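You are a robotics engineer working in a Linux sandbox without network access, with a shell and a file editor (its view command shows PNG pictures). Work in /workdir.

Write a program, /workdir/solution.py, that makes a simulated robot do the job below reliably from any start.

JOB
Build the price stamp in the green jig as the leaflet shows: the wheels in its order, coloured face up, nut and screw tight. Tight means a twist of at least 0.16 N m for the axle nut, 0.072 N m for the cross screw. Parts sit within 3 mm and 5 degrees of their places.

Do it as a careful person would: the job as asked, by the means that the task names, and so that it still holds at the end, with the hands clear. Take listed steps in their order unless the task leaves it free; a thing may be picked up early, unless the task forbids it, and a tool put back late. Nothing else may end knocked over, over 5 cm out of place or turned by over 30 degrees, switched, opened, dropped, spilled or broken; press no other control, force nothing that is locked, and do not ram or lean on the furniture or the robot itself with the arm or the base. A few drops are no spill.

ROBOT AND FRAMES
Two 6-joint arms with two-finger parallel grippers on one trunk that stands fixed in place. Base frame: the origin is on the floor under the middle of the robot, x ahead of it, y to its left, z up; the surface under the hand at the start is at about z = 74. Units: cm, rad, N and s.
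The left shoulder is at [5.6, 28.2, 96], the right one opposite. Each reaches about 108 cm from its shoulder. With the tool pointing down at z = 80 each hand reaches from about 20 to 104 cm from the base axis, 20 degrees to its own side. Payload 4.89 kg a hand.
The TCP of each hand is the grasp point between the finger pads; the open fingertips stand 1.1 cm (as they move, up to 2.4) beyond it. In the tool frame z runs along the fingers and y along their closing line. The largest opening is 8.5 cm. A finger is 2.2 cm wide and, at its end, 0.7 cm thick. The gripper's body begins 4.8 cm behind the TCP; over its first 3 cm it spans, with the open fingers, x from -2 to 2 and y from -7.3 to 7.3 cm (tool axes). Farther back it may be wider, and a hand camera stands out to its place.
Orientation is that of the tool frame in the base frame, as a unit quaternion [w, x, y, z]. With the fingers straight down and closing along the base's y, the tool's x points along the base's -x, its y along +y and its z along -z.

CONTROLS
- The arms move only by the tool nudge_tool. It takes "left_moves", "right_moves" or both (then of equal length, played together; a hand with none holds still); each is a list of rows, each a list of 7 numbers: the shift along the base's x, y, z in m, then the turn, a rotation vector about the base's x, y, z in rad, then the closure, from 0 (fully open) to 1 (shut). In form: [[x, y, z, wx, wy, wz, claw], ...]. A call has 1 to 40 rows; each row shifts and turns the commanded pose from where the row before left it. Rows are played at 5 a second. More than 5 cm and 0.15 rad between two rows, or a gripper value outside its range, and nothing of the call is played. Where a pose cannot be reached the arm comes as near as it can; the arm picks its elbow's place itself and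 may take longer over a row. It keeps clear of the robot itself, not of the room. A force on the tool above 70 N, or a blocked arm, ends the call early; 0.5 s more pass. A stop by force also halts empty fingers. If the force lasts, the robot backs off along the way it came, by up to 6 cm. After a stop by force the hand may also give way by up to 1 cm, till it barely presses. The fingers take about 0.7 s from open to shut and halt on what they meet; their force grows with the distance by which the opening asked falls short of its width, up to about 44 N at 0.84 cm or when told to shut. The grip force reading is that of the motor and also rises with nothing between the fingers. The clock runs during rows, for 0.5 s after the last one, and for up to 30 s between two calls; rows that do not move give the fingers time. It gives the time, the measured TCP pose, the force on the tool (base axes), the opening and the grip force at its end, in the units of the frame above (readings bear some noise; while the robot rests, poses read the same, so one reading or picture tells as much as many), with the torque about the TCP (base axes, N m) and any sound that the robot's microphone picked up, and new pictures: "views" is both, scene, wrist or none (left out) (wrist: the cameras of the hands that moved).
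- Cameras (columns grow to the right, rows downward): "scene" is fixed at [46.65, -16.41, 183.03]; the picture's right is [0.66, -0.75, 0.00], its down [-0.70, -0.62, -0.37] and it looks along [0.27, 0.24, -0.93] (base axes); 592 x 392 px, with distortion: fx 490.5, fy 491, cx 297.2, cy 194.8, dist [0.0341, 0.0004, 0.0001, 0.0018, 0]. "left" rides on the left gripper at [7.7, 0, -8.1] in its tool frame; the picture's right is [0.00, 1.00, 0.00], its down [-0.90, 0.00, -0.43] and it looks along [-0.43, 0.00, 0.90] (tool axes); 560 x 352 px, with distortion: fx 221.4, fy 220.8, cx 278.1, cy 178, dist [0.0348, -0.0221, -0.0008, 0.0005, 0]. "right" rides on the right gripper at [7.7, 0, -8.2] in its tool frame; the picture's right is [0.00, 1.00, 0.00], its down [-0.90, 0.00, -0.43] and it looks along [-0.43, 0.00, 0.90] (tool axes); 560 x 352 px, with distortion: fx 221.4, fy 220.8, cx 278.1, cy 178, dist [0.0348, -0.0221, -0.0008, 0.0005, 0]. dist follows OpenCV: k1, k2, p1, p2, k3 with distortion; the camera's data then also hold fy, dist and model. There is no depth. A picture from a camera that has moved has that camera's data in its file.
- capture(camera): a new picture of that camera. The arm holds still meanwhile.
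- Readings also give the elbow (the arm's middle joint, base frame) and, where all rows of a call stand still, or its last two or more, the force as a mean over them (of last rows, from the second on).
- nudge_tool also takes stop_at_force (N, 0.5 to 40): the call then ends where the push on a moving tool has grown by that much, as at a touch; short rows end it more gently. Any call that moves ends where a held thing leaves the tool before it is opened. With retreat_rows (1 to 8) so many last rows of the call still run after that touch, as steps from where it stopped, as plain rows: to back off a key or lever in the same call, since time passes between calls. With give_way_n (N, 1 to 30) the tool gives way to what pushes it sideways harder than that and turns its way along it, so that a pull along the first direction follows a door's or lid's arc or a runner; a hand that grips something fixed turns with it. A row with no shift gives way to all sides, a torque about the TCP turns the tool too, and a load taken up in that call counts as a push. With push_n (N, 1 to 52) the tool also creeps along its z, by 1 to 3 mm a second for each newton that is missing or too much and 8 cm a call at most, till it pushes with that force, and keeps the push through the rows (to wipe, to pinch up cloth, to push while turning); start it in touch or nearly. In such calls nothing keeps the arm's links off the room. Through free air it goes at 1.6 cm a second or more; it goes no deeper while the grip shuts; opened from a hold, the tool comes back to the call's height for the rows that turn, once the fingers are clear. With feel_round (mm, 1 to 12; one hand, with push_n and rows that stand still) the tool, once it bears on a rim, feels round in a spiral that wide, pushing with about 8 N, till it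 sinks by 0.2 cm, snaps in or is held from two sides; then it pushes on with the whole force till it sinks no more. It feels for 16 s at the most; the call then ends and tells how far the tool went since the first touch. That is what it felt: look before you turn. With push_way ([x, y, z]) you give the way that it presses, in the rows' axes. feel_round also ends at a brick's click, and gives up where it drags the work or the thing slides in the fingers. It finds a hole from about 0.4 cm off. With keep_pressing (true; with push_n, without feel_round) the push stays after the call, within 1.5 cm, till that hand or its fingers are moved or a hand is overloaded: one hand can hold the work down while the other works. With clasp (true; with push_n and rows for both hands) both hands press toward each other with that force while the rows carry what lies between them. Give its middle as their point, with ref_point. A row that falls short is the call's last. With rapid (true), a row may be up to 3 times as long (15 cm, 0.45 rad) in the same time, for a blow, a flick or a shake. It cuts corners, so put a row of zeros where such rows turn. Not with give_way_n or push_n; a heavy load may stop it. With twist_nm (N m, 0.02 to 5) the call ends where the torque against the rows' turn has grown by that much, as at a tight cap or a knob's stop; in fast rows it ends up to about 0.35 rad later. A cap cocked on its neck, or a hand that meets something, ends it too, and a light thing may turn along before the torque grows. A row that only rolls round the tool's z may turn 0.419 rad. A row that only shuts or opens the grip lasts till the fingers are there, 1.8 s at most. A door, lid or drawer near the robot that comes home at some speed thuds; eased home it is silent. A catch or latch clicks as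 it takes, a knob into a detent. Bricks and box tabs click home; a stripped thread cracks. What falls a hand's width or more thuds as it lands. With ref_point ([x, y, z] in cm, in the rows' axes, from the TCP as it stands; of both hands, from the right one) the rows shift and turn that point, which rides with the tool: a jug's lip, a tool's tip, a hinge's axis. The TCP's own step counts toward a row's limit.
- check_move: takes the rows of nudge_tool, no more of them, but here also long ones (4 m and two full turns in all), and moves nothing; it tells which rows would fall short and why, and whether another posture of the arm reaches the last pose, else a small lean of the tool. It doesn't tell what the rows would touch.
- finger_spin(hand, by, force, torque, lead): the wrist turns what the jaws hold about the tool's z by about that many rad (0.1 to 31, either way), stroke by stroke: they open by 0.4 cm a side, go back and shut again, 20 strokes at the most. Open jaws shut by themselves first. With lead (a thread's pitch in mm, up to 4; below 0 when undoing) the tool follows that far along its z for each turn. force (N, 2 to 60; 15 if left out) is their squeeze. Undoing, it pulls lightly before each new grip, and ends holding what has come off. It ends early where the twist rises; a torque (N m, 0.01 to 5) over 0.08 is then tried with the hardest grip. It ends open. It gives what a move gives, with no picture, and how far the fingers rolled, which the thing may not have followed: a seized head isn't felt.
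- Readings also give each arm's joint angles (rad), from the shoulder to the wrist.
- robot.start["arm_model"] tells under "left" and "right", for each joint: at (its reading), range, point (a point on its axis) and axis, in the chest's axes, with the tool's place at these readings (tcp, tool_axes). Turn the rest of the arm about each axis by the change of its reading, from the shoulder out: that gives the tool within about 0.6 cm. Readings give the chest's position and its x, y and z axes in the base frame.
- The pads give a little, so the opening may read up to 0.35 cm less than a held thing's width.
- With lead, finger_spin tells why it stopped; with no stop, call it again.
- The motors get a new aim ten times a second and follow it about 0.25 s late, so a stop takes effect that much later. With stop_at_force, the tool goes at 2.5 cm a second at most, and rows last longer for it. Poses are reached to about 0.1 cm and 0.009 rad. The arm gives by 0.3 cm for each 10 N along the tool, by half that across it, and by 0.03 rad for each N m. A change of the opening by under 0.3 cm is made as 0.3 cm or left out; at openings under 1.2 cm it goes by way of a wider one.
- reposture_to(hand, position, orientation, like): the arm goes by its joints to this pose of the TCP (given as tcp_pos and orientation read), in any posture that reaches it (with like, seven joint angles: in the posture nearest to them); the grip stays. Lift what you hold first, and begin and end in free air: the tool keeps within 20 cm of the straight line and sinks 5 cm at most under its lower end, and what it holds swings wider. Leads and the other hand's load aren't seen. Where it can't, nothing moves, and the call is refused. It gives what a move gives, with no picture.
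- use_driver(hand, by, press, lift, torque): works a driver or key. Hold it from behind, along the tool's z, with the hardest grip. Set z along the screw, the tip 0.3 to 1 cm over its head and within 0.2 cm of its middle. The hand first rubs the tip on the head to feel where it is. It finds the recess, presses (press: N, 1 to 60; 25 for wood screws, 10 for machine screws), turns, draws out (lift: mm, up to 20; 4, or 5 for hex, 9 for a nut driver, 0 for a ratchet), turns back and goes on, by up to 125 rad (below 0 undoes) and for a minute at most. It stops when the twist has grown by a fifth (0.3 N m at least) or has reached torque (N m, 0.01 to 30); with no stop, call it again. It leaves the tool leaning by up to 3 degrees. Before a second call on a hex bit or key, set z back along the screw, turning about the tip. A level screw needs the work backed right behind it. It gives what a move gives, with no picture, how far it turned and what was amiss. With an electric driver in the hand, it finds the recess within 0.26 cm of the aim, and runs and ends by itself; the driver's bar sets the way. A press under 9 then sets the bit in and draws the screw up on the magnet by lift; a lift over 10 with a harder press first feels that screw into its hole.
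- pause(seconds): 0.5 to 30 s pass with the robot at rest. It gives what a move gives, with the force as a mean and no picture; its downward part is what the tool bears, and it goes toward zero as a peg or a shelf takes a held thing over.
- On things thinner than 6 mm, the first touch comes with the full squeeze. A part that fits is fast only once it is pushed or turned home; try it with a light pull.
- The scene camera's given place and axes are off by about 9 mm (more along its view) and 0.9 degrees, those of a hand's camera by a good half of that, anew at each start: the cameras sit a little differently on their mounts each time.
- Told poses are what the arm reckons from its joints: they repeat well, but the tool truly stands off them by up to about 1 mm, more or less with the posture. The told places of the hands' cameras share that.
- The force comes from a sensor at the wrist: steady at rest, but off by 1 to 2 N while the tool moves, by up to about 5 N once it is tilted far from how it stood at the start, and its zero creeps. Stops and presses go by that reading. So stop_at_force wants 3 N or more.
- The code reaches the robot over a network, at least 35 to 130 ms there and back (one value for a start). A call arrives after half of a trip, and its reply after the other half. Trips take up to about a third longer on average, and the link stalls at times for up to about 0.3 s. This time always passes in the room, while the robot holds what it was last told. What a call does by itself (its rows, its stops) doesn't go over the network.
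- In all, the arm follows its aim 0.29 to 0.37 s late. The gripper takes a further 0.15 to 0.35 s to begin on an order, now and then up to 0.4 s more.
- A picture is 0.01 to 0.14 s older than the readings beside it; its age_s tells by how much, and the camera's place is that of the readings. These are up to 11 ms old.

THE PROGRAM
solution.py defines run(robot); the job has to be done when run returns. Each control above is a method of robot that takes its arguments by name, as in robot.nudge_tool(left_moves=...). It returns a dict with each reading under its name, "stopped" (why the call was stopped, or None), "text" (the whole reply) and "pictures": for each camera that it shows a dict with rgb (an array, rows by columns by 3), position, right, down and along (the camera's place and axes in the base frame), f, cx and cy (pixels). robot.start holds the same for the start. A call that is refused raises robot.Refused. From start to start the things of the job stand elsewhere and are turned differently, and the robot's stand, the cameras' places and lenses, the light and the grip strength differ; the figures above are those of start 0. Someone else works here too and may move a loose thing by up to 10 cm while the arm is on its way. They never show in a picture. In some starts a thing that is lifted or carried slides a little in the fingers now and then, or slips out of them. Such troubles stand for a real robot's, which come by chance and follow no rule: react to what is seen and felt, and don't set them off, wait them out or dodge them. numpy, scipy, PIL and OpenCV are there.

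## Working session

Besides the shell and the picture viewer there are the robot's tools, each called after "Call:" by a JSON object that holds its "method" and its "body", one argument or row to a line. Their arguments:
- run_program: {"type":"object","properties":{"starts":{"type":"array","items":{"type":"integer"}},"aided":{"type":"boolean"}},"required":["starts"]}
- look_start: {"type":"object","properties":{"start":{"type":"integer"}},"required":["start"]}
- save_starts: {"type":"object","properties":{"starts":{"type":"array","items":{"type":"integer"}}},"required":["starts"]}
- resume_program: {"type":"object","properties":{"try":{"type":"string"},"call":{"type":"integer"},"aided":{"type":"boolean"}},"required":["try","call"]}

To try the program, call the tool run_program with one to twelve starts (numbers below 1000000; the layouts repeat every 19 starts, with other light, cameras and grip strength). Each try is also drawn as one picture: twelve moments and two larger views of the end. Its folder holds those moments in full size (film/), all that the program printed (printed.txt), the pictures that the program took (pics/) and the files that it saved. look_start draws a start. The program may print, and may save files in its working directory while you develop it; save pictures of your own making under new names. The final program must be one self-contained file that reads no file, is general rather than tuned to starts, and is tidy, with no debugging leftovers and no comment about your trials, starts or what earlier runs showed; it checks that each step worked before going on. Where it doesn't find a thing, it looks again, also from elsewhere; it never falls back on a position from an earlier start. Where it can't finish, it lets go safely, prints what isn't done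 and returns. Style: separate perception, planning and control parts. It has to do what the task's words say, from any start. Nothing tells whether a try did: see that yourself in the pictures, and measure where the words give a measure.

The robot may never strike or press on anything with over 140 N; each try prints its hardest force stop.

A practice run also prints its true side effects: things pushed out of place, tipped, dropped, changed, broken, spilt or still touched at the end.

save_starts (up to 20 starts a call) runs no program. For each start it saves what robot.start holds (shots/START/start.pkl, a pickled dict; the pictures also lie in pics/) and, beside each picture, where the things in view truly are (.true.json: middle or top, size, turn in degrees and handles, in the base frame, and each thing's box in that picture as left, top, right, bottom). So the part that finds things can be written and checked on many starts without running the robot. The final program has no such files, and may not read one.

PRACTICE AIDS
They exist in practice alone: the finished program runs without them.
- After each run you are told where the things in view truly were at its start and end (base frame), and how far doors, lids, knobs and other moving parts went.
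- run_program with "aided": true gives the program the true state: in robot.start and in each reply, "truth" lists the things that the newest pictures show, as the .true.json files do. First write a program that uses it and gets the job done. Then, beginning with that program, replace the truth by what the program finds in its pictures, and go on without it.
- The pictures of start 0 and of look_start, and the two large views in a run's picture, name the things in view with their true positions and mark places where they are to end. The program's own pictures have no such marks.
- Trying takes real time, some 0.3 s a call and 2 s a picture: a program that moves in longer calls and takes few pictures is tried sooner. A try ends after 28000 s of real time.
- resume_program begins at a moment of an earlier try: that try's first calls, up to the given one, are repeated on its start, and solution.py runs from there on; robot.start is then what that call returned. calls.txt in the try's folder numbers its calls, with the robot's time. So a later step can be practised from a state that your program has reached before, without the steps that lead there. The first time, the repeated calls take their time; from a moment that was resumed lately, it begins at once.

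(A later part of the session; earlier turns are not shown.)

```bash
cd /workdir; cat dev/p9_control.py
```

```text
# ======================================================================================
# Control: looking round
# ======================================================================================

# Where each hand surveys from: offsets from the jig's middle, heading and tilt (degrees)
SURVEY = {
    "left": [(-25, 0, 0, 0), (-2, 3, 0, 0), (-2, 28, 0, 0), (8, 35, 15, 20), (-25, 28, 0, 0), (-20, 30, 75, 20)],
    "right": [(-25, -5, 0, 0), (-2, -8, 0, 0), (-2, -28, 0, 0), (8, -38, 0, 20), (-2, -46, 0, 0), (-25, -35, 0, 0)]}
# How the jig is viewed for calibration: heading, tilt, distance, and aim to the side
CALIBRATION = [(0, 0, 32, 0), (0, 0, 23, -10), (0, 0, 23, 10), (0, 25, 26, 0),
               (60, 0, 23, 0), (100, 0, 30, 0), (-60, 0, 23, 0), (-100, 0, 30, 0)]


class Scout:
    """Takes the cameras round and finds things with them."""

    def __init__(self, pilot):
        self.pilot, self.room, self.arms = pilot, pilot.room, pilot.arms
        self.survey_views, self.taken = [], []
        self.falls = {}  # for each kind, the pose in which such a part was lost last

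    def get_bearings(self):
        """Finds the jig, the leaflet and the walls, and calibrates both cameras on the jig."""
        views, jig, leaflet = [], None, None
        for x, y, z in ((48, 24, 104), (44, 14, 110), (54, 30, 108)):
            for arm in self.arms:
                for tool in (pose((x, y * arm.side, z), DOWN),
                             pose((x + 4, y * arm.side, z), tool_axes(rad(-15 * arm.side), rad(28)))):
                    views.append(self.pilot.view_from(arm, tool))
            jig = find_jig(views) if jig is None else jig
            leaflet = None if jig is None else find_leaflet(views[1::2], jig)
            if leaflet is not None:
                break
        else:
            raise Setback("the jig and its leaflet were not found")
        self.room.jig, self.room.easels = Body(JIG_SHAPE, jig), [Body(EASEL_SHAPE, leaflet)]
        for arm in reversed(self.arms):
            views += self.calibrate(arm)
        self.room.easels = [Body(EASEL_SHAPE, refit_leaflet(views, leaflet))]
        walls = (find_wall(views, self.room.jig.frame, outward, np.arange(near, far, 0.3), self.room.easels)
                 for outward, near, far in ((-EX, 35, 85), (EY, 20, 60)))
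        self.room.walls = [(normal, offset - 1) for normal, offset in filter(None, walls)]

    def calibrate(self, arm):
        views = []
        for further in (0, 4):
            middle = apply(self.room.jig.frame, (5, 0, 1))
            tools = (viewpoint(self.room, arm, middle + EY * aside, rad(heading), far + further, rad(tilt), CRUISE + 1)
                     for heading, tilt, far, aside in CALIBRATION)
            views += [self.pilot.view_from(arm, tool) for tool in tools if tool is not None]
            jig = calibrate(views, self.room.jig.frame) if len(views) > 3 else None
            if jig and jig.support > 0.5:
                self.room.jig = jig
                return views
        raise Setback(f"the {arm.hand} camera could not be calibrated on the jig")

    def read_leaflet(self):
        leaflet, arm, views = self.room.easels[0].frame, self.arms[0], []
        for x, heading, distance in ((3, 0, 32), (12, -15, 28), (-6, 10, 30), (3, 0, 40)):
            target = apply(leaflet @ SHEET, (x, 25, 1))
            tool = viewpoint(self.room, arm, target, rad(heading), distance, rad(48), CRUISE)
            if tool is not None:
                views.append(self.pilot.view_from(arm, tool))
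                order = read_wheel_order(views, refit_leaflet(views, leaflet))
                if order:
                    return order
        raise Setback("the order of the wheels could not be read from the leaflet")

    def survey(self, height=98.0, shift=(0.0, 0.0)):
        middle = apply(self.room.jig.frame, (5, 0, 0))[:2] + shift
        self.survey_views, self.taken = [], []
        for arm in sorted(self.arms, key=lambda arm: arm not in self.pilot.busy):
            for x, y, heading, tilt in SURVEY[arm.hand]:
                tools = (pose((*(middle + (x - back, y - arm.side * back)), height), tool_axes(rad(heading), rad(tilt)))
                         for back in (0, 4, 8, 12))
                tool = next((tool for tool in tools if self.room.admits(Rig(arm, FULL_OPENING), tool)), None)
                if tool is not None:
                    self.survey_views.append(self.pilot.view_from(arm, tool))

    def close_views(self, target, distance, blockers, heading=None, tilt=0.0):
        for arm in self.pilot.nearest_first(target):
            first = arm.linkage.bearing(pose(target, DOWN)) - rad(35) if heading is None else heading
            tools = close_viewpoints(self.room, arm, target, distance, first, blockers, tilt)
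            if tools:
                return [self.pilot.view_from(arm, tool) for tool in tools]
        return []

    def ways_to_lie(self, kind):
        return [kind, kind.upset] if kind.upset and kind in self.falls else [kind]

    def inspect(self, kind, lead, follow=True):
        """Looks closely at a lead, and round it if the part has been moved; gives (part, views) or None."""
        blockers = self.room.blockers(self.room.strays.get(kind))
        views = self.close_views(lead.middle, kind.distance, all_but_jig(blockers))
        if not views:
            return None
        part = best_fit(self.ways_to_lie(kind), views, lead.frame, blockers)
        if lean_of(part.frame) > UPSET_LEAN and part.support > 0.45:
            x, y, _ = part.frame[:3, 2] * math.copysign(1, part.frame[0, 2])
            views += self.close_views(part.middle, kind.distance, all_but_jig(blockers), math.atan2(y, x), rad(25))
            part = best_fit(self.ways_to_lie(kind), views, part.frame, blockers)
        if part.support > (Upset if lean_of(part.frame) > UPSET_LEAN else kind).least_support:
            return None if self.room.in_stamp(part.middle) else (part, views)
        nearby = candidates(kind, views[-1:], blockers, self.room.holds, 4) if follow else []
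        if nearby and nearby[0].support > kind.least_support - 0.1:
            return self.inspect(kind, nearby[0], False)
        return None

    def searches(self, kind):
        """Sets of views to search, with what stood in them and is gone: round a fall, then ever new surveys."""
        if kind in self.falls:
            yield self.close_views(kind.seed(self.falls[kind])[:3, 3] + EZ, 28, []), []
        if kind is not CROSS_SCREW:
            yield self.survey_views, self.taken
        for height, shift in ((93, (0, 0)), (99, (-7, 6)), (91, (5, -6))):
            self.survey(height, shift)
            yield self.survey_views, []

    def leads(self, kind):
        """Ever more places where such a part may lie."""
        for views, gone in self.searches(kind):
            blockers = self.room.blockers(self.room.strays.get(kind)) + gone
            for way in [kind] if gone else self.ways_to_lie(kind):
                likeliest = candidates(way, views, blockers, self.room.holds, fall=self.falls.get(kind))[:4]
                yield from (body for body in likeliest if body.support > 0.33)

    def find(self, kind, lead=None):
        """A loose part of that kind, and the close views that show it."""
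        for body in itertools.chain([lead] if lead else [], self.leads(kind)):
            found = self.inspect(kind, body)
            if found:
                if kind in self.room.strays:
                    self.room.strays[kind] = found[0]
                return found
        raise Setback(f"no {kind.name} was found")

    def check(self, part, rise=0.0, heading=55):
        """Where a part of the stamp truly sits; it is sought up to that far above its pose."""
        views = self.close_views(part.middle, 21, [], yaw_of(self.room.jig.frame) + rad(heading))
        return refit_placed(views, part, rise, self.room.blockers(part)), views


# ======================================================================================
# Control: building the stamp
# ======================================================================================

ATTEMPTS = 14
# Where a part that has caught is tried next: rings of six spots
PECKS = [rot(EZ * rad(start + turn)) @ EX * radius
         for radius, start in ((1, 0), (1.73, 30), (2, 0)) for turn in (0, 180, 60, 240, 120, 300)]


class Builder:
    def __init__(self, robot):
        self.left, self.right = self.arms = [Arm(robot, hand) for hand in ("left", "right")]
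        self.room = Room()
        self.pilot = Pilot(self.arms, self.room)
        self.scout = Scout(self.pilot)
        self.plate = None
        self.steps = None
        self.unchecked = None  # (arm, part, whether it was felt to go home) for a part that was set in last
        self.first_places = {}
        self.screw_tight = False

    def prepare(self):
        self.scout.get_bearings()
        self.steps = assembly_steps(self.scout.read_leaflet())
        self.plate = self.room.jig.frame @ pose((0, 0, JIG_TOP + 0.02))
        self.scout.survey()
        self.clear_the_jig(self.steps[1])

    def assemble(self):
        while self.steps:
            self.persist(self.steps[0], self.use_screwdriver if self.steps[0].kind is SCREWDRIVER else self.mount)
            self.steps.pop(0)
        self.square_handle()

    def left_to_do(self):
        if self.steps is None:
            return "the whole stamp"
        return ", ".join([*(step.kind.name for step in self.steps), "squaring the handle"])

    def clear_the_jig(self, block_step):
        """Notes where the two tall parts stand, and takes the block away if it lies on the jig."""
        for kind in (AXLE_PLATE, HANDLE_BLOCK):
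            self.room.strays[kind], _ = self.scout.find(kind)
        footprint = apply(inverse(self.plate), self.room.strays[HANDLE_BLOCK].points) * (1, 1, 0.05)
        if AXLE_SHAPE.depth(footprint).max() > -1.5:
            self.persist(block_step, None)

    def persist(self, step, mount):
        """Gets a part and mounts it, or lays it aside; after a setback it is sought anew."""
        lead, touched = self.room.strays.get(step.kind), []
        for _ in range(ATTEMPTS):
            if not self.unchecked:
                part, views = self.scout.find(step.kind, lead)
                if felt_tray_under(part, touched):
                    part, touched = step.kind.refit(views, shifted(part.frame, EZ * TRAY_FLOOR), []), []
                clutter = clutter_points(views, self.scout.survey_views, part.middle, [*self.room.easels, part])
                lead = part
            try:
                if self.unchecked:
                    part, clutter = self.misfit(step), np.zeros((0, 3))
                    if not part:
                        return
                arms = self.pilot.nearest_first(part.middle)
                grasp = plan_grasp(self.room, arms, step, self.plate, part, clutter, touched)
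                if not self.pick(step.kind, part, grasp):
                    touched.append(self.back_off(grasp))
                elif mount and grasp.direct:
                    mount(step, grasp.arm)
                    if not self.unchecked:
                        return
                else:
                    lead = self.lay_down(step.kind, grasp.arm)
                    if not mount:
                        return
            except Setback as setback:
                print(f"{step.kind.name}: {setback}; trying again")
                lead, touched = self.recover(step, lead), touched[-2:]
        raise Setback(f"the {step.kind.name} could not be fitted")

    def recover(self, step, lead):
        """Empties the hands; tells where the part lies, unless it has fallen."""
        if self.left.load and self.left.load.shape is DRIVER_SHAPE:
            with contextlib.suppress(Setback):
                self.hand_back(step)
        for arm in self.arms:
            if arm.load:
                with contextlib.suppress(Setback):
                    lead = self.lay_down(step.kind, arm)
            if arm.load:
                raise Impasse(f"the {step.kind.name} could not be laid down")
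            if arm.lost_at is not None:
                arm.release()
                lead, self.scout.falls[step.kind], arm.lost_at = None, arm.lost_at, None
        return lead

    def pick(self, kind, part, grasp):
        """Takes the part up; False if the fingers met something on their way down."""
        arm, pinch, level = grasp.arm, grasp.pinch, grasp.tool[2, 3]
        above = shifted(grasp.tool, EZ * (part.points[:, 2].max() - apply(part.frame, pinch.point)[2] + 2.2))
        self.pilot.travel(arm, Rig(arm, pinch.opening).raised(above))
        arm.grip(pinch.opening)
        self.pilot.travel(arm, above)
        arm.settle(above)
        if not kind.still_at(arm.look(), part, self.room.blockers(part)):
            raise Setback("it is no longer where it was seen")
        self.first_places.setdefault(kind, part.frame)
        touched = arm.lower(level - pinch.sink, [level])
        if touched and arm.tool[2, 3] > level + 0.25:
            return False
        arm.take(pinch, part.shape, part.frame)
        self.scout.taken.append(part)
        self.room.strays.pop(kind, None)
        arm.lift(2.0, 0.5)
        return True

    @staticmethod
    def back_off(grasp):
        """Lifts the hand off what it met; gives points there for the next plan to avoid."""
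        arm, half = grasp.arm, grasp.arm.opening / 2
        tips = apply(arm.tool, [(0, side * (half + 0.35), fingertip(arm.opening)) for side in (-1, 1)])
        arm.lift(2.0)
        return tips

    def set_down(self, arm, goal):
        self.pilot.travel(arm, shifted(goal, EZ * 5))
        arm.lower(goal[2, 3] - 1.2, [goal[2, 3]])

    def lay_down(self, kind, arm):
        """Lays the load on a free spot in front of the jig, within reach of both hands."""
        middle = apply(self.room.jig.frame, (3, -20, 0))
        clutter = clutter_points([], self.scout.survey_views, middle, self.room.easels + self.scout.taken, 24, 0.6)
        for _ in range(3):
            goal = plan_laying(self.room, arm.rig, kind, clutter)
            self.set_down(arm, goal)
            if arm.tool[2, 3] < goal[2, 3] + 0.8:
                break
            clutter = np.vstack([clutter, apply(goal, arm.load.points)])
            arm.lift(2.0)
        else:
            arm.lower(goal[2, 3] - 1.2, [goal[2, 3]])
        part = Body(kind.shape, arm.tool @ arm.load.frame)
        arm.release()
        self.unchecked = None
        arm.lift(2.0)
        if kind in (AXLE_PLATE, HANDLE_BLOCK):
            self.room.strays[kind] = part
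        return part

    def hand_over(self, step):
        """The right hand offers what it holds across, and the left takes it end on."""
        upright = step.kind.upright
        self.pilot.travel(self.right, plan_offering(self.room))
        self.right.load = refit_held(self.right.look(), self.right.load)
        part = Body(upright.shape, self.right.tool @ self.right.load.frame @ upright.frame)
        self.take_over(self.left, self.right, plan_taking(part.frame, step.end_on), step.end_on, part)

    def hand_back(self, step):
        """The reverse of the hand-over."""
        pinch, upright = step.pinches[0], step.kind.upright
        offered = plan_offering(self.room) @ inverse(pinch.tool(math.pi, 0)) @ upright.frame
        self.pilot.travel(self.left, plan_taking(offered, step.end_on))
        self.left.load = refit_held(self.left.look(), self.left.load)
        part = Body(step.kind.shape, self.left.tool @ self.left.load.frame @ inverse(upright.frame))
        self.take_over(self.right, self.left, part.frame @ pinch.tool(math.pi, 0), pinch, part)

    def take_over(self, taker, giver, goal, pinch, part):
        def short_of(tool, distance):
            return tool @ pose((0, 0, -distance))

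        taker.grip(pinch.opening)
        self.pilot.busy.add(taker)
        try:
            taker.move(short_of(goal, 14), short_of(goal, 6))
            taker.move(short_of(goal, 0.9), stride=0.5, stop_at_force=6)
            taker.settle(short_of(goal, 0.9))
            taker.feel(goal, stride=0.1, stop_at_force=4)
            taker.take(pinch, part.shape, part.frame)
            giver.release()
            giver.feel(short_of(giver.tool, 4), stride=0.5)
            giver.move(short_of(giver.tool, 8))
        finally:
            taker.move(short_of(goal, 10), stride=2.0)

    def aim(self, step, arm):
        """From one picture of the load and the stamp: the tool's pose with the load in its seat."""
        view, taken = arm.look(), arm.load
        arm.load = refit_held(view, taken)
        slide = offset_between(taken.frame, arm.load.frame)
        if arm.load.support < 0.3 or norm(slide[:3]) > 0.35 or norm(slide[3:5]) > rad(4):
            raise Setback("it has shifted in the fingers")

        def refit(body):
            blockers = [*self.room.blockers(body), Body(arm.load.shape, view.tool @ arm.load.frame)]
            return fit([view], body.shape, body.frame, (0.3, 0.3, 0.01, 0, 0, 0.01), blockers=blockers)

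        stamp = {body.shape: body for body in self.room.stamp}
        if step.kind is AXLE_PLATE:
            plate = refit(self.room.jig).frame @ pose((0, 0, JIG_TOP + 0.02))
        elif step.end_on:
            plate = refit(stamp[COVER_SHAPE]).frame @ pose((0, 0, -COVER_SEAT))
        else:
            plate = refit(stamp[AXLE_SHAPE]).frame
        if step.kind is COVER_PLATE:
            plate = level_pose(plate[:3, 3], yaw_of(self.room.jig.frame))
        return step.goal(plate, arm.load.frame)

    def mount(self, step, arm):
        """Brings the load into its seat and lets go; a threaded part is then run down."""
        if step.end_on:
            self.hand_over(step)
            arm = self.left
        part, felt_home = self.insert(step, arm)
        arm.release()
        if step.thread:
            self.screw_down(arm, part, step.thread)
        else:
            self.unchecked = arm, part, felt_home
            arm.feel(arm.rig.raised(arm.tool, self.plate[2, 3] + AXLE + 1), stride=0.7)

    def misfit(self, step):
        """Looks at the part that was set in. If it sits right it counts as fitted; else it is given as it sits."""
        arm, part, felt_home = self.unchecked
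        with self.room.including(part):
            looks = (self.scout.check(part, step.ledges[0], turn)[0] for turn in (55, 90))
            seen = next((body for body in looks if body.support > (0.4 if felt_home else 0.66)), None)
        if seen and not step.accepts(offset_between(part.frame, seen.frame)):
            self.unchecked = arm, part, False
            return seen
        self.unchecked = None
        if seen:
            part.frame = level_pose((*seen.frame[:2, 3], part.frame[2, 3]), yaw_of(seen.frame))
        elif not felt_home:
            arm.lost_at = part.frame
            raise Setback("it is not in its seat")
        self.room.stamp.append(part)
        if step.kind is AXLE_PLATE:
            self.plate = part.frame
        return None

    def insert(self, step, arm):
        """Takes the load as far in as it goes. Gives the part as it is to sit, and whether it was felt to."""
        for _ in range(2):
            self.pilot.travel(arm, step.hover(self.plate, step.goal(self.plate, arm.load.frame)))
            goal, load = self.aim(step, arm), arm.load
            try:
                height = self.nest(arm, goal) if step.kind is AXLE_PLATE else self.feel_in(step, arm, goal)
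            except Slip:
                arm.lost_at, height = None, math.inf
            held, seat = arm.tool @ load.frame, apply(self.plate, step.seat)
            if not arm.load or height < step.let_go_under:
                place = (*held[:2, 3], seat[2]) if step.thread else seat
                return Body(load.shape, level_pose(place, yaw_of(held))), height < 0.2
            arm.lift(2.0)
        raise Setback("it would not go in")

    @staticmethod
    def nest(arm, goal):
        """Sets the axle plate in its pocket. Gives the height at which it ends."""
        start, *way = plan_nesting(goal, arm.load.frame)
        arm.settle(start)
        arm.feel(*way, stride=0.1, turn=0.02, stop_at_force=20)
        return ((arm.tool - goal) @ arm.load.frame)[2, 3]

    def feel_in(self, step, arm, goal):
        """Lowers the load; where it catches it is tried round about. Gives the height at which it ends."""
        overhang = max(0.0, fingertip(arm.opening) - arm.load.points[:, 2].max())
        level, wary = step.ledges[0] + 0.5, [goal[2, 3] + ledge for ledge in (*step.ledges, overhang)]
        bottom = max(goal[2, 3] - 0.3, self.plate[2, 3] + AXLE - PALM + 0.25)
        spot, pecks = shifted(goal, EZ * level), iter(())
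        while True:
            arm.settle(spot)
            touched = arm.lower(bottom, wary)
            height = (arm.tool - goal)[2, 3]
            if height < overhang + 0.2 or not touched:
                return height - overhang
            if height < level - 0.2:
                entered = height < step.ledges[0] - 0.2
                level, middle = height, pose(arm.tool[:3, 3], goal[:3, :3])
                pecks = iter(PECKS[:6] if entered and step.on_axle else PECKS)
                pitch = 0.07 if entered else 0.12
            offset = next(pecks, None)
            if offset is None:
                return height
            arm.play([[0, 0, 0.25, 0, 0, 0]])
            spot = shifted(middle, offset * pitch + EZ * 0.25)

    def screw_down(self, arm, part, thread):
        """Turns the part that was just set on its thread by hand: the nut till it is tight, the screw half way."""
        is_nut, started, tight = part.shape is NUT_SHAPE, False, False
        arm.settle(level_pose(part.frame[:3, 3], split_axes(arm.tool[:3, :3])[0]) @ thread.pinch.tool(0, 0))
        for angle in thread.spells:
            tight = arm.spin(angle, thread.lead, thread.twist) and is_nut
            found = arm.opening > thread.pinch.width - 0.3
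            started |= found
            if tight or not found:
                break
        arm.release()
        arm.lift(3.0)
        if not started:
            arm.lost_at = part.frame
            raise Setback("it is not on its thread")
        part.frame = shifted(part.frame, -EZ * thread.travel)
        self.room.stamp.append(part)
        if is_nut:
            seen, _ = self.scout.check(part, thread.travel)
            if not tight or seen.support > 0.4 and seen.frame[2, 3] > part.frame[2, 3] + 0.3:
                raise Impasse("the nut does not go home and tight")

    def tighten(self, step, arm):
        """Drives the screw till it has come up to its twist, and then withstands that a second time."""
        turn = math.inf
        for _ in range(9):
            self.pilot.travel(arm, step.hover(self.plate, step.goal(self.plate, arm.load.frame)))
            arm.settle(self.aim(step, arm))
            before, turn = turn, arm.drive(SCREW_TWIST)
            self.screw_tight = before < math.inf and turn < 1.0
            arm.lift(2.0)
            if self.screw_tight:
                return
        raise Setback("the screw did not come tight")

    def use_screwdriver(self, step, arm):
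        """Tightens the screw, and puts the screwdriver back where it lay."""
        if not self.screw_tight:
            self.hand_over(step)
            self.tighten(step, self.left)
            self.hand_back(step)
        self.set_down(arm, self.first_places[step.kind] @ inverse(refit_held(arm.look(), arm.load).frame))
        arm.release()
        arm.lift(3.0)

    def square_handle(self):
        """Tightening drags the block round on its pins; a pinch at the knob evens it out with the cover."""
        stamp = {body.shape: body for body in self.room.stamp}
        for tries_left in reversed(range(4)):
            block, views = self.scout.check(stamp[BLOCK_SHAPE])
            cover = refit_placed(views, stamp[COVER_SHAPE], 0.0, self.room.blockers(stamp[COVER_SHAPE]))
            if min(block.support, cover.support) < 0.45:
                raise Setback("the stamp is not seen to stand in its place")
            skews = np.array([wrap(yaw_of(body.frame) - yaw_of(self.room.jig.frame)) for body in (block, cover)])
            skew = np.average(skews, weights=(4, 3))
            if abs(skew) < rad(0.9) or not tries_left:
                break
            turn = -skew - math.copysign(rad(1.0), skew)
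            place = (*block.frame[:2, 3], stamp[BLOCK_SHAPE].frame[2, 3])
            self.pinch_knob(level_pose(place, yaw_of(block.frame) + turn))
        if abs(skews).max() > rad(4.5):
            raise Setback("the handle block stays askew")

    def pinch_knob(self, block):
        """Shuts the fingers where the knob of a block at that pose would be."""
        arm, goal = self.left, block @ BY_KNOB.tool(math.pi, 0)
        self.pilot.travel(arm, Rig(arm, BY_KNOB.opening).raised(goal))
        arm.grip(BY_KNOB.opening)
        self.pilot.travel(arm, shifted(goal, EZ * 3))
        arm.settle(shifted(goal, EZ * 3))
        if not arm.lower(goal[2, 3], [goal[2, 3]]):
            arm.grip(0)
            arm.release()
        arm.lift(3.0)

    def stand_back(self):
        """Sets down whatever is still held, and takes both hands out of the way."""
        for arm in self.arms:
            with contextlib.suppress(Setback, arm.robot.Refused):
                if arm.load:
                    arm.lower(arm.tool[2, 3] + TABLE - apply(arm.tool, arm.load.points)[:, 2].min() - 0.5, [])
                    arm.release()
                self.pilot.park(arm)


def run(robot):
    builder = Builder(robot)
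    try:
        builder.prepare()
        builder.assemble()
        print("The stamp is built.")
    except Exception as trouble:
        print(f"Stopped: {trouble}. Not done: {builder.left_to_do()}.")
    builder.stand_back()
```

```bash
cd /workdir; cat dev/p7_planning.py
```

```text
# ======================================================================================
# Planning: keeping clear of things
# ======================================================================================

CRUISE = TABLE + 11.0
MARGIN = 1.0
FULL_OPENING, PALM = 8.51, 4.8


class Setback(Exception):
    """A step did not work out, but may be tried again."""


class Slip(Setback):
    """The load has left the fingers."""


class Impasse(Exception):
    """The job can't be finished."""


@functools.lru_cache(maxsize=256)
def hand_bulk(opening):
    """The hand with its body and the housing of its camera."""
    return Shape([*hand_shape(opening).solids, prism(rectangle(-2, 2, -3.8, 3.8), -7.8, -PALM),
                  prism(rectangle(-5.8, 10.3, -2.6, 2.6), -13, -7.4)])


class Rig:
    """An arm as it is to move: its links, its hand at some opening, and its load in the tool frame."""

    def __init__(self, arm, opening, load=None):
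        self.arm, self.linkage, self.load = arm, arm.linkage, load
        self.shape = hand_bulk(round(opening, 1))
        self.hull = np.vstack([self.shape.corners, self.shape.points[::15], *([load.points[::5]] if load else [])])

    def spheres(self, tool):
        """Centres and radii that cover it all, or None out of reach."""
        links = self.linkage.posture(tool)
        return links and (np.vstack([links[0], apply(tool, self.hull)]), np.append(links[1], np.zeros(len(self.hull))))

    def raised(self, tool, level=CRUISE):
        return shifted(tool, EZ * max(0.0, level - apply(tool, self.hull)[:, 2].min()))

    def leeway(self, tool, points, with_load=False):
        """How far the hand stays from the points as it comes straight down to the pose."""
        gaps = [9.0]
        points = points[np.linalg.norm(points - tool[:3, 3], axis=1) < 17]
        for height in (0, 1.5, 3, 5, 8) if len(points) else ():
            local = apply(inverse(shifted(tool, EZ * height)), points)
            gaps.append(-self.shape.depth(local).max())
            if with_load:
                gaps.append(-self.load.shape.depth(apply(inverse(self.load.frame), local)).max())
        return min(gaps)


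class Room:
    """What stands in the arms' way. All but walls, leaflet and arms stays under the cruising height."""

    def __init__(self):
        self.jig, self.walls, self.easels = None, [], []
        self.parked = {}
        self.stamp = []
        self.strays = {}

    def bodies(self, but=None):
        return [body for body in (self.jig, *self.stamp, *self.strays.values()) if body and body is not but]

    def points(self, but=None):
        return np.vstack([np.zeros((0, 3)), *(body.points[::2] for body in self.bodies(but))])

    def blockers(self, but=None):
        return self.easels + self.bodies(but)

    @contextlib.contextmanager
    def including(self, part):
        """Counts the part in with the stamp for the time being."""
        self.stamp.append(part)
        try:
            yield
        finally:
            self.stamp.remove(part)

    def holds(self, point):
        """Whether a point lies in the work area round the jig."""
        x, y, _ = apply(inverse(self.jig.frame), point)
        return -70 < x < 70 and -42 < y < 45 and all(point @ normal < offset for normal, offset in self.walls)

    def in_stamp(self, point):
        """Whether a part that is already fitted is at that point."""
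        return any(body.shape.depth(apply(inverse(body.frame), point)) > 0.1 for body in self.stamp)

    def clearance(self, rig, tool):
        """How far all of the rig stays from the walls, the leaflet and the other arm, which is parked."""
        spheres = rig.spheres(tool)
        if not spheres:
            return -math.inf
        centres, radii = spheres
        gaps = [offset - centres @ normal for normal, offset in self.walls]
        gaps += [-easel.shape.depth(apply(inverse(easel.frame), centres)) for easel in self.easels]
        gaps += [(cdist(centres, others) - sizes).min(1) - 2
                 for arm, (others, sizes) in self.parked.items() if arm is not rig.arm]
        return min((float((gap - radii).min()) for gap in gaps), default=math.inf)

    def admits(self, rig, tool, margin=MARGIN):
        return self.clearance(rig, tool) > margin and self.clearance(rig, rig.raised(tool)) > MARGIN

    def route(self, rig, start, goal):
        """Waypoints: up to the cruising height, across, drawing back where need be, and down."""
        least = min(MARGIN, self.clearance(rig, start) - 0.3, self.clearance(rig, goal) - 0.3)
        for extra, back, on in sorted(itertools.product((0, 3, 8), (0, 8, 16, 26), (0, 8, 16, 26)), key=sum):
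            first, last = rig.raised(start, CRUISE + extra), rig.raised(goal, CRUISE + extra)
            across = [rig.raised(start), shifted(first, -EX * back), shifted(last, -EX * on), rig.raised(goal)]
            legs = [rig.linkage.between(a, b, 3.0, 0.2) for a, b in itertools.pairwise([start, *across, goal])]
            if (all(rig.raised(tool)[2, 3] < tool[2, 3] + 0.7 for leg in legs[1:-1] for tool in leg)
                    and all(self.clearance(rig, tool) >= max(least, -1) for leg in legs for tool in leg[:-1])):
                return [*across, goal]
        raise Setback("the arm has no clear way")


# ======================================================================================
# Planning: where to look from
# ======================================================================================

def viewpoint(room, arm, target, heading, distance, tilt=0.0, level=TABLE + 4):
    """A clear pose in which the camera aims at the target, leaning as far as the reach demands; or None."""
    rig, camera = Rig(arm, FULL_OPENING), arm.mount.true
    across = rot(EZ * arm.linkage.bearing(pose(target, DOWN)))[:, 1]
    for lean, extra in itertools.product((0, 12, 24, 36), (0, 5)):
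        axes = rot(across * -rad(lean)) @ tool_axes(heading, tilt)
        tool = rig.raised(pose(target - axes @ apply(camera, EZ * (distance + extra)), axes), level)
        eye = apply(tool, camera[:3, 3])
        if (room.admits(rig, tool) and rig.leeway(tool, room.points()) > 1.5
                and not any(easel.hides(eye, np.array([target]), 0.5)[0] for easel in room.easels)):
            return tool
    return None


def close_viewpoints(room, arm, target, distance, first, blockers, tilt=0.0):
    """Two poses that show the target from well apart, or None; first is the heading that is tried first."""
    tools, sights = [], []
    for turn in (0, 70, -70, 35, -35, 105, -105, 140, -140):
        tool = viewpoint(room, arm, target, first + rad(turn), distance, tilt)
        if tool is None:
            continue
        eye = apply(tool, arm.mount.true[:3, 3])
        apart = all(unit(eye - target) @ sight < math.cos(rad(19)) for sight in sights)
        if apart and not any(body.hides(eye, np.array([target]), 0.6)[0] for body in blockers):
            tools.append(tool)
            sights.append(unit(eye - target))
        if len(tools) == 2:
            return tools
    return None


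# ======================================================================================
# Planning: the steps of the job, and how to hold each part
# ======================================================================================

NUT_TWIST, SCREW_TWIST = 0.22, 0.11


@dataclass(eq=False)
class Pinch:
    """A way to hold a part: where the fingertips go in its frame, and the tool's headings and tilts there.
    At a thin part they sink on past that point, unless the floor stops them. A part that may twist
    between them is still held at its narrowest. A part that lies in a wrong attitude is taken with the tool
    tilted one way, and laid down with the tool tilted the other way."""
    point: tuple
    width: float
    opening: float
    headings: tuple = tuple(range(0, 360, 15))
    sink: float = 0.0
    tilts: tuple = (0, 10, -10, 18, -18, 27, -27, 36, -36)
    narrowest: float = None
    attitude: np.ndarray = field(default_factory=UPRIGHT.copy)
    laying_tilt: float = None

    def holds_at(self, opening):
        least = self.narrowest or self.width
        return 0.94 * least - 0.12 < opening < 1.06 * self.width + 0.12

    def tool(self, heading, tilt):
        """The tool's pose in the part's frame. A tilted hand holds with the lower corners of its pads."""
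        axes, up = self.attitude.T @ tool_axes(heading, tilt), self.attitude[2]
        along = min(0.85, 2 * abs(tilt))
        tips = self.point - axes[:, 0] * math.copysign(along, tilt) + up * (1.1 - along) * abs(math.sin(tilt))
        return pose(tips - axes[:, 2] * fingertip(self.width), axes)


def fetching(attitude, width, toward, *points):
    """Pinches that only fetch a part in that attitude to where there is room to turn it."""
    headings = tuple(heading + turn for heading in toward for turn in (0, 180))
    return [Pinch(point, width, width + 1.4, headings, 0.0, (0,), None, attitude, 0) for point in points]


def turning(attitude, point, width, toward, *tilts):
    """Pinches that turn a part out of that attitude, one for each pair of tilts: at taking, with the fingertips
    toward those headings, and at laying. A last one fetches it."""
    return [Pinch(point, width, width + 1.4, tuple(heading + 180 * (taking < 0) for heading in toward),
                  0.0, (taking,), None, attitude, laying)
            for taking, laying in tilts] + fetching(attitude, width, toward, point)


BY_AXLE = Pinch((0, 0, 5.8), 0.8, 3.0)
BY_BLOCK = Pinch((0, 0, 3.6), 2.6, 4.5, (0, 180))
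BY_BLOCK_ENDS = Pinch((0, 0, 4.5), 3.2, 5.0, (90, 270))
BY_WHEEL = Pinch((0, 0, 0.15), 3.95, 5.1)
BY_SPACER = Pinch((0, 0, 0.04), 2.55, 3.6, sink=0.35)
BY_COVER = Pinch((2.3, 0, 0.04), 3.0, 4.2, (0, 180), 0.15)
BY_COVER_ENDS = [*(Pinch((x, 0, 0.04), 3.0, 4.2, (0, 180), 0.15) for x in (0.3, 4.9)),
                 Pinch((2.3, 0, 0.04), 7.6, 8.5, (90, 270), 0.15)]
BY_NUT = Pinch((0, 0, 0.3), 2.78, 3.9)
BY_SHANK = Pinch((-0.88, 0, 0), 0.4, 1.5, (180,), 0.35, (0,))
BY_HEAD = Pinch((0.69, 0, 0), 0.87, 1.8, (0, 180), 0.35, narrowest=0.4)
BY_LENGTH = [Pinch((0, aside, 0), 1.81, 2.9, (90, 270), 0.35, (0,), 0.4) for aside in (0, 0.45, -0.45)]
BY_LENGTH_TILTED = Pinch((0, 0, 0), 1.81, 2.9, (90, 270), 0.35, narrowest=0.4)
BY_ANY_SIDE = Pinch((0, 0, 0), 1.9, 3.0, sink=0.35, narrowest=0.4)
BY_HEAD_FROM_ABOVE = Pinch((0, 0, 0.94), 0.87, 1.8)
BY_HEAD_END_ON = Pinch((0, 0, SHANK - 0.2), 0.87, 1.8, laying_tilt=30)
BY_NECK = Pinch((-0.35, 0, 0.45), 2.95, 4.3, (180,), narrowest=2.55)
BY_HANDLE = [Pinch((2.6, 0, height), 3.5, 4.8, (0, 180), narrowest=3.1) for height in (0.6, 1.3)]
BY_HANDLE_ENDS = Pinch((2.1, 0, 1.7), 5.05, 6.2, (90, 270), tilts=(0,))
BY_HANDLE_END_ON = Pinch((0, 0, 6.2), 3.45, 4.7, narrowest=3.1)
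BY_KNOB = Pinch((6.3, 0, 2.3), 2.7, 4.4, (0, 180))

RIGHTING_PLATE = [pinch for side in (1, -1) for pinch in (
    *turning(ON_EDGE_AND_AXLE[side], (0, -0.55 * side, 5.6), 0.8, [90 * side], (-40, 52), (38, -54)),
    *fetching(ON_EDGE_AND_AXLE[side], 0.8, [90], (0, -0.4 * side, 2.5), (0, -0.4 * side, 7.4)))]
RIGHTING_BLOCK = turning(ON_BACK, (-1.0, 0, 5.8), 2.6, [0], (-38, 50), (38, -50))[:2] + [
    pinch for side in (1, -1) for pinch in (
        *turning(ON_SIDE[side], (0, -side, 5.9), 3.2, [90 * side], (-38, 50), (38, -50)),
        *fetching(ON_SIDE[side], 3.2, [90], (0, 0, 5.3), (0, 0, 0.85)),
        *fetching(ON_SIDE[side], BLOCK, [0], (0, 0, BLOCK / 2)),
        *turning(UPSIDE_DOWN, (0, -0.7 * side, 1.6), 3.2, [-90 * side], (40, -48)))]
RIGHTING_WHEEL = [*turning(UPSIDE_DOWN, (0, 0, 0.75), 4.0, range(0, 360, 18), (-47, 43)),
                  *turning(ON_RIM, (1.3, 0, 1.5), 4.0, [180], (40, -45), (-48, 35))]
RIGHTING_NUT = [*turning(UPSIDE_DOWN, (0, 0, 1.25), 2.78, range(0, 360, 15), (-48, 42)),
                *turning(ON_RIM, (0.9, 0, 1.9), 2.78, [180], (35, -45), (-46, 34))]
RIGHTING_SCREW = turning(ON_HEAD, (0.1, 0, 0.35), 0.4, range(0, 360, 15), (-30, 25))


@dataclass
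class Thread:
    """How the fingers screw a part down: the hold, its way (cm), the lead (mm), the twist (N m),
    and the spells (rad) in which they turn it."""
    pinch: Pinch
    travel: float
    lead: float
    twist: float
    spells: tuple


@dataclass
class Step:
    """A part and its seat. Positions are in the frame of the axle plate as it lies in the jig."""
    kind: Kind
    pinches: tuple
    seat: tuple
    ledges: tuple
    aside: tuple
    heading: float = None
    thread: Thread = None
    end_on: Pinch = None

    @property
    def on_axle(self):
        return self.seat[0] == 0 and self.seat[2] > 0

    @property
    def let_go_under(self):
        """The height over its seat from which the part finds its own way down."""
        if self.kind is AXLE_PLATE:
            return 0.5
        return max(0.2, self.ledges[0] - 1) if self.on_axle else 0.2

    def accepts(self, offset):
        """Whether a part that is seen that far off its seat sits right, allowing for the camera's errors."""
        return (norm(offset[:2]) < (0.45 if self.on_axle else 0.3) and abs(offset[2]) < 0.28
                and norm(offset[3:5]) < rad(1.3 if self.kind is AXLE_PLATE else 3.5)
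                and (self.kind is not COVER_PLATE or abs(offset[5]) < rad(2.4)))

    def goal(self, plate, held):
        """The tool's pose with the part in its seat; a round part is turned to suit the hand."""
        seat = plate @ pose(self.seat)
        if self.heading is not None:
            turn = yaw_of(plate) + self.heading - split_axes((seat @ inverse(held))[:3, :3])[0]
            seat = seat @ level_pose((0, 0, 0), turn)
        return seat @ inverse(held)

    def hover(self, plate, goal):
        """The pose in which one picture shows both the part and where it goes."""
        return shifted(goal, plate[:3, :3] @ self.aside + EZ * (self.ledges[0] + 0.6))


def assembly_steps(wheel_order):
    """The leaflet's steps. Ledges are the heights over a seat at which a part may catch on its way down."""
    def on_axle(kind, pinches, height, aside=(3, 0, 0), heading=0.0, thread=None):
        ledges = tuple(top - height for top in (AXLE, AXLE - 1.85) if top > height + 0.3)
        return Step(kind, pinches, (0, 0, height), ledges, aside, heading, thread)

    steps = [Step(AXLE_PLATE, (BY_AXLE, *RIGHTING_PLATE), (0, 0, 0), (0.35,), (0, 0, 1.8)),
             Step(HANDLE_BLOCK, (BY_BLOCK, BY_BLOCK_ENDS, *RIGHTING_BLOCK), (BLOCK_X, 0, PLATE), (0.82,), (0, 0, 2.0))]
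    height = PLATE
    for tint in wheel_order:
        steps += [on_axle(WHEELS[tint], (BY_WHEEL, *RIGHTING_WHEEL), height),
                  on_axle(SPACER_RING, (BY_SPACER,), height + WHEEL)]
        height += WHEEL + SPACER
    return steps[:-1] + [
        on_axle(COVER_PLATE, (BY_COVER, *BY_COVER_ENDS), COVER_SEAT, (0, -3.5, 0.2), None),
        on_axle(AXLE_NUT, (BY_NUT, *RIGHTING_NUT), AXLE - 0.68, (0, 3, 0), math.pi / 2,
                Thread(BY_NUT, 0.8, 1.25, NUT_TWIST, (16.0,) * 8)),
        Step(CROSS_SCREW, (BY_SHANK, BY_HEAD, *BY_LENGTH, BY_LENGTH_TILTED, BY_ANY_SIDE, *RIGHTING_SCREW),
             (BLOCK_X, 0, COVER_SEAT + COVER - 0.82), (0.82, 0.49), (0, 1.5, 0), math.pi / 2,
             Thread(BY_HEAD_FROM_ABOVE, SHANK - 0.82, 0.01, 0.05, (10.0, 10.0)), BY_HEAD_END_ON),
        Step(SCREWDRIVER, (BY_NECK, *BY_HANDLE, BY_HANDLE_ENDS), (BLOCK_X, 0, COVER_SEAT + COVER + SCREW - SHANK + 0.7),
             (0.0,), (0, 1.5, 0), math.pi / 2, None, BY_HANDLE_END_ON)]


@dataclass
class Grasp:
    """An arm's pose at a part. A direct one serves to fit the part; others only to lay it down elsewhere."""
    arm: object
    pinch: Pinch
    tool: np.ndarray
    direct: bool


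def serves(room, step, plate, rig, pinch):
    """Whether the rig can fit its load as it holds it."""
    if pinch is not step.pinches[0]:
        return False
    if step.end_on:
        return rig.arm.hand == "right" and lean_of(rig.load.frame @ pose(rotation=DOWN)) < 0.01
    goal = step.goal(plate, rig.load.frame)
    hover = step.hover(plate, goal)
    return (lean_of(goal @ pose(rotation=DOWN)) < rad(19 if step.kind is HANDLE_BLOCK else 5)
            and all(room.admits(rig, tool) and rig.linkage.spare(tool) > 1.5 for tool in (goal, hover)))


def plan_grasp(room, arms, step, plate, part, clutter, touched):
    """The best grasp: clear of what was seen or touched, upright, and fit for the step if there is such a one."""
    points = np.vstack([room.points(part), clutter, *touched])
    options = []
    pinches = [pinch for pinch in step.pinches if part.frame[2, :3] @ pinch.attitude[2] > math.cos(UPSET_LEAN)]
    for arm, (rank, pinch) in itertools.product(arms, enumerate(pinches)):
        for heading, tilt in itertools.product(pinch.headings, pinch.tilts):
            tool = part.frame @ pinch.tool(rad(heading), rad(tilt))
            if arm.linkage.spare(tool) > 1.2 and lean_of(tool @ pose(rotation=DOWN)) < rad(max(40, abs(tilt) + 8)):
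                laden = Rig(arm, pinch.width, Body(part.shape, inverse(tool) @ part.frame))
                direct = abs(tilt) < 19 and serves(room, step, plate, laden, pinch)
                cost = (2.5 * (not direct) + 0.3 * rank + 4 * (pinch.laying_tilt == 0) + abs(tilt) / 25
                        + 0.15 * abs(arm.linkage.roll(tool)) + 0.4 * (arm is not arms[0])
                        + (pinch is BY_AXLE) * (1 - math.sin(rad(heading))))
                options.append((cost, Grasp(arm, pinch, tool, direct), laden))
    best, least = None, 14.0
    for cost, grasp, laden in sorted(options, key=lambda option: option[0]):
        rig = Rig(grasp.arm, grasp.pinch.opening)
        if cost < least and room.admits(rig, grasp.tool, 0.15) and laden.spheres(laden.raised(grasp.tool)):
            leeway = rig.leeway(grasp.tool, points)
            cost += (1.2 * max(0.0, 1.2 - leeway) + 10 * max(0.0, 0.3 - leeway)
                     + 4 * max(0.0, MARGIN - room.clearance(rig, grasp.tool))
                     + sum(2 * (rig.leeway(grasp.tool, tips) < 0.15) for tips in touched))
            if cost < least:
                best, least = grasp, cost
    if best is None:
        raise Setback("it lies where no hand can take it")
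    return best


def plan_laying(room, rig, kind, clutter):
    """The tool's pose with its load at rest on a free spot in front of the jig."""
    points = np.vstack([room.points(), clutter])
    tree, options = cKDTree(points[:, :2]), []
    turns, rest = (-90, -120, -150) if kind.upright else (0, 30, -30), kind.at_rest
    if rig.arm.pinch.laying_tilt is not None:
        attitude = tool_axes(0, rad(rig.arm.pinch.laying_tilt)) @ rig.load.frame[:3, :3]
        turns, rest = (60, 90, 120), rig.load.shape.on_floor(attitude)
    for x, y, turn in itertools.product(range(-12, 20, 2), range(-13, -30, -2), range(-180, 180, 30)):
        place = room.jig.frame @ level_pose((x, y, 0), rad(turn)) @ rest
        tool = place @ inverse(rig.load.frame)
        free = tree.query(apply(place, rig.load.shape.corners[::6])[:, :2])[0].min()
        cost = (max(0.0, 5 - free) + math.hypot(x - 5, y + 16) / 20 + 0.7 * (turn not in turns)
                + 0.1 * abs(rig.linkage.roll(tool)))
        options.append((cost, tool))
    for _, tool in sorted(options, key=lambda option: option[0]):
        if room.admits(rig, tool) and rig.leeway(tool, points, with_load=True) > 1:
            return tool
    raise Setback(f"there is no free spot for the {kind.name}")


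def plan_nesting(goal, held):
    """The axle plate's way into its close pocket: round end first, drawn against the wall there, then levelled."""
    seat = goal @ held
    return [seat @ pose((x - 1.5, 0, z), rot(EY * -rad(tilt))) @ pose((1.5, 0, 0)) @ inverse(held)
            for x, z, tilt in ((0.9, 1.0, 15), (0.9, 0, 15), (-0.2, 0, 15), (-0.12, -0.03, 2), (-0.03, -0.06, 0))]


def plan_offering(room):
    """The right hand's pose as it offers a thing, thick end first, to the left."""
    axes = tool_axes(rad(-90), rad(-45))
    return pose(apply(room.jig.frame, (12, -19, 13)) - axes[:, 2] * fingertip(0.5), axes)


def plan_taking(upright, pinch):
    """The left hand's pose as it holds a thing end on; upright is the pose of its standing model."""
    along = -upright[:3, 2]
    back = unit(-EX + along * along[0])
    return pose(apply(upright, pinch.point) - along * fingertip(pinch.width),
                np.column_stack([back, np.cross(along, back), along]))
```

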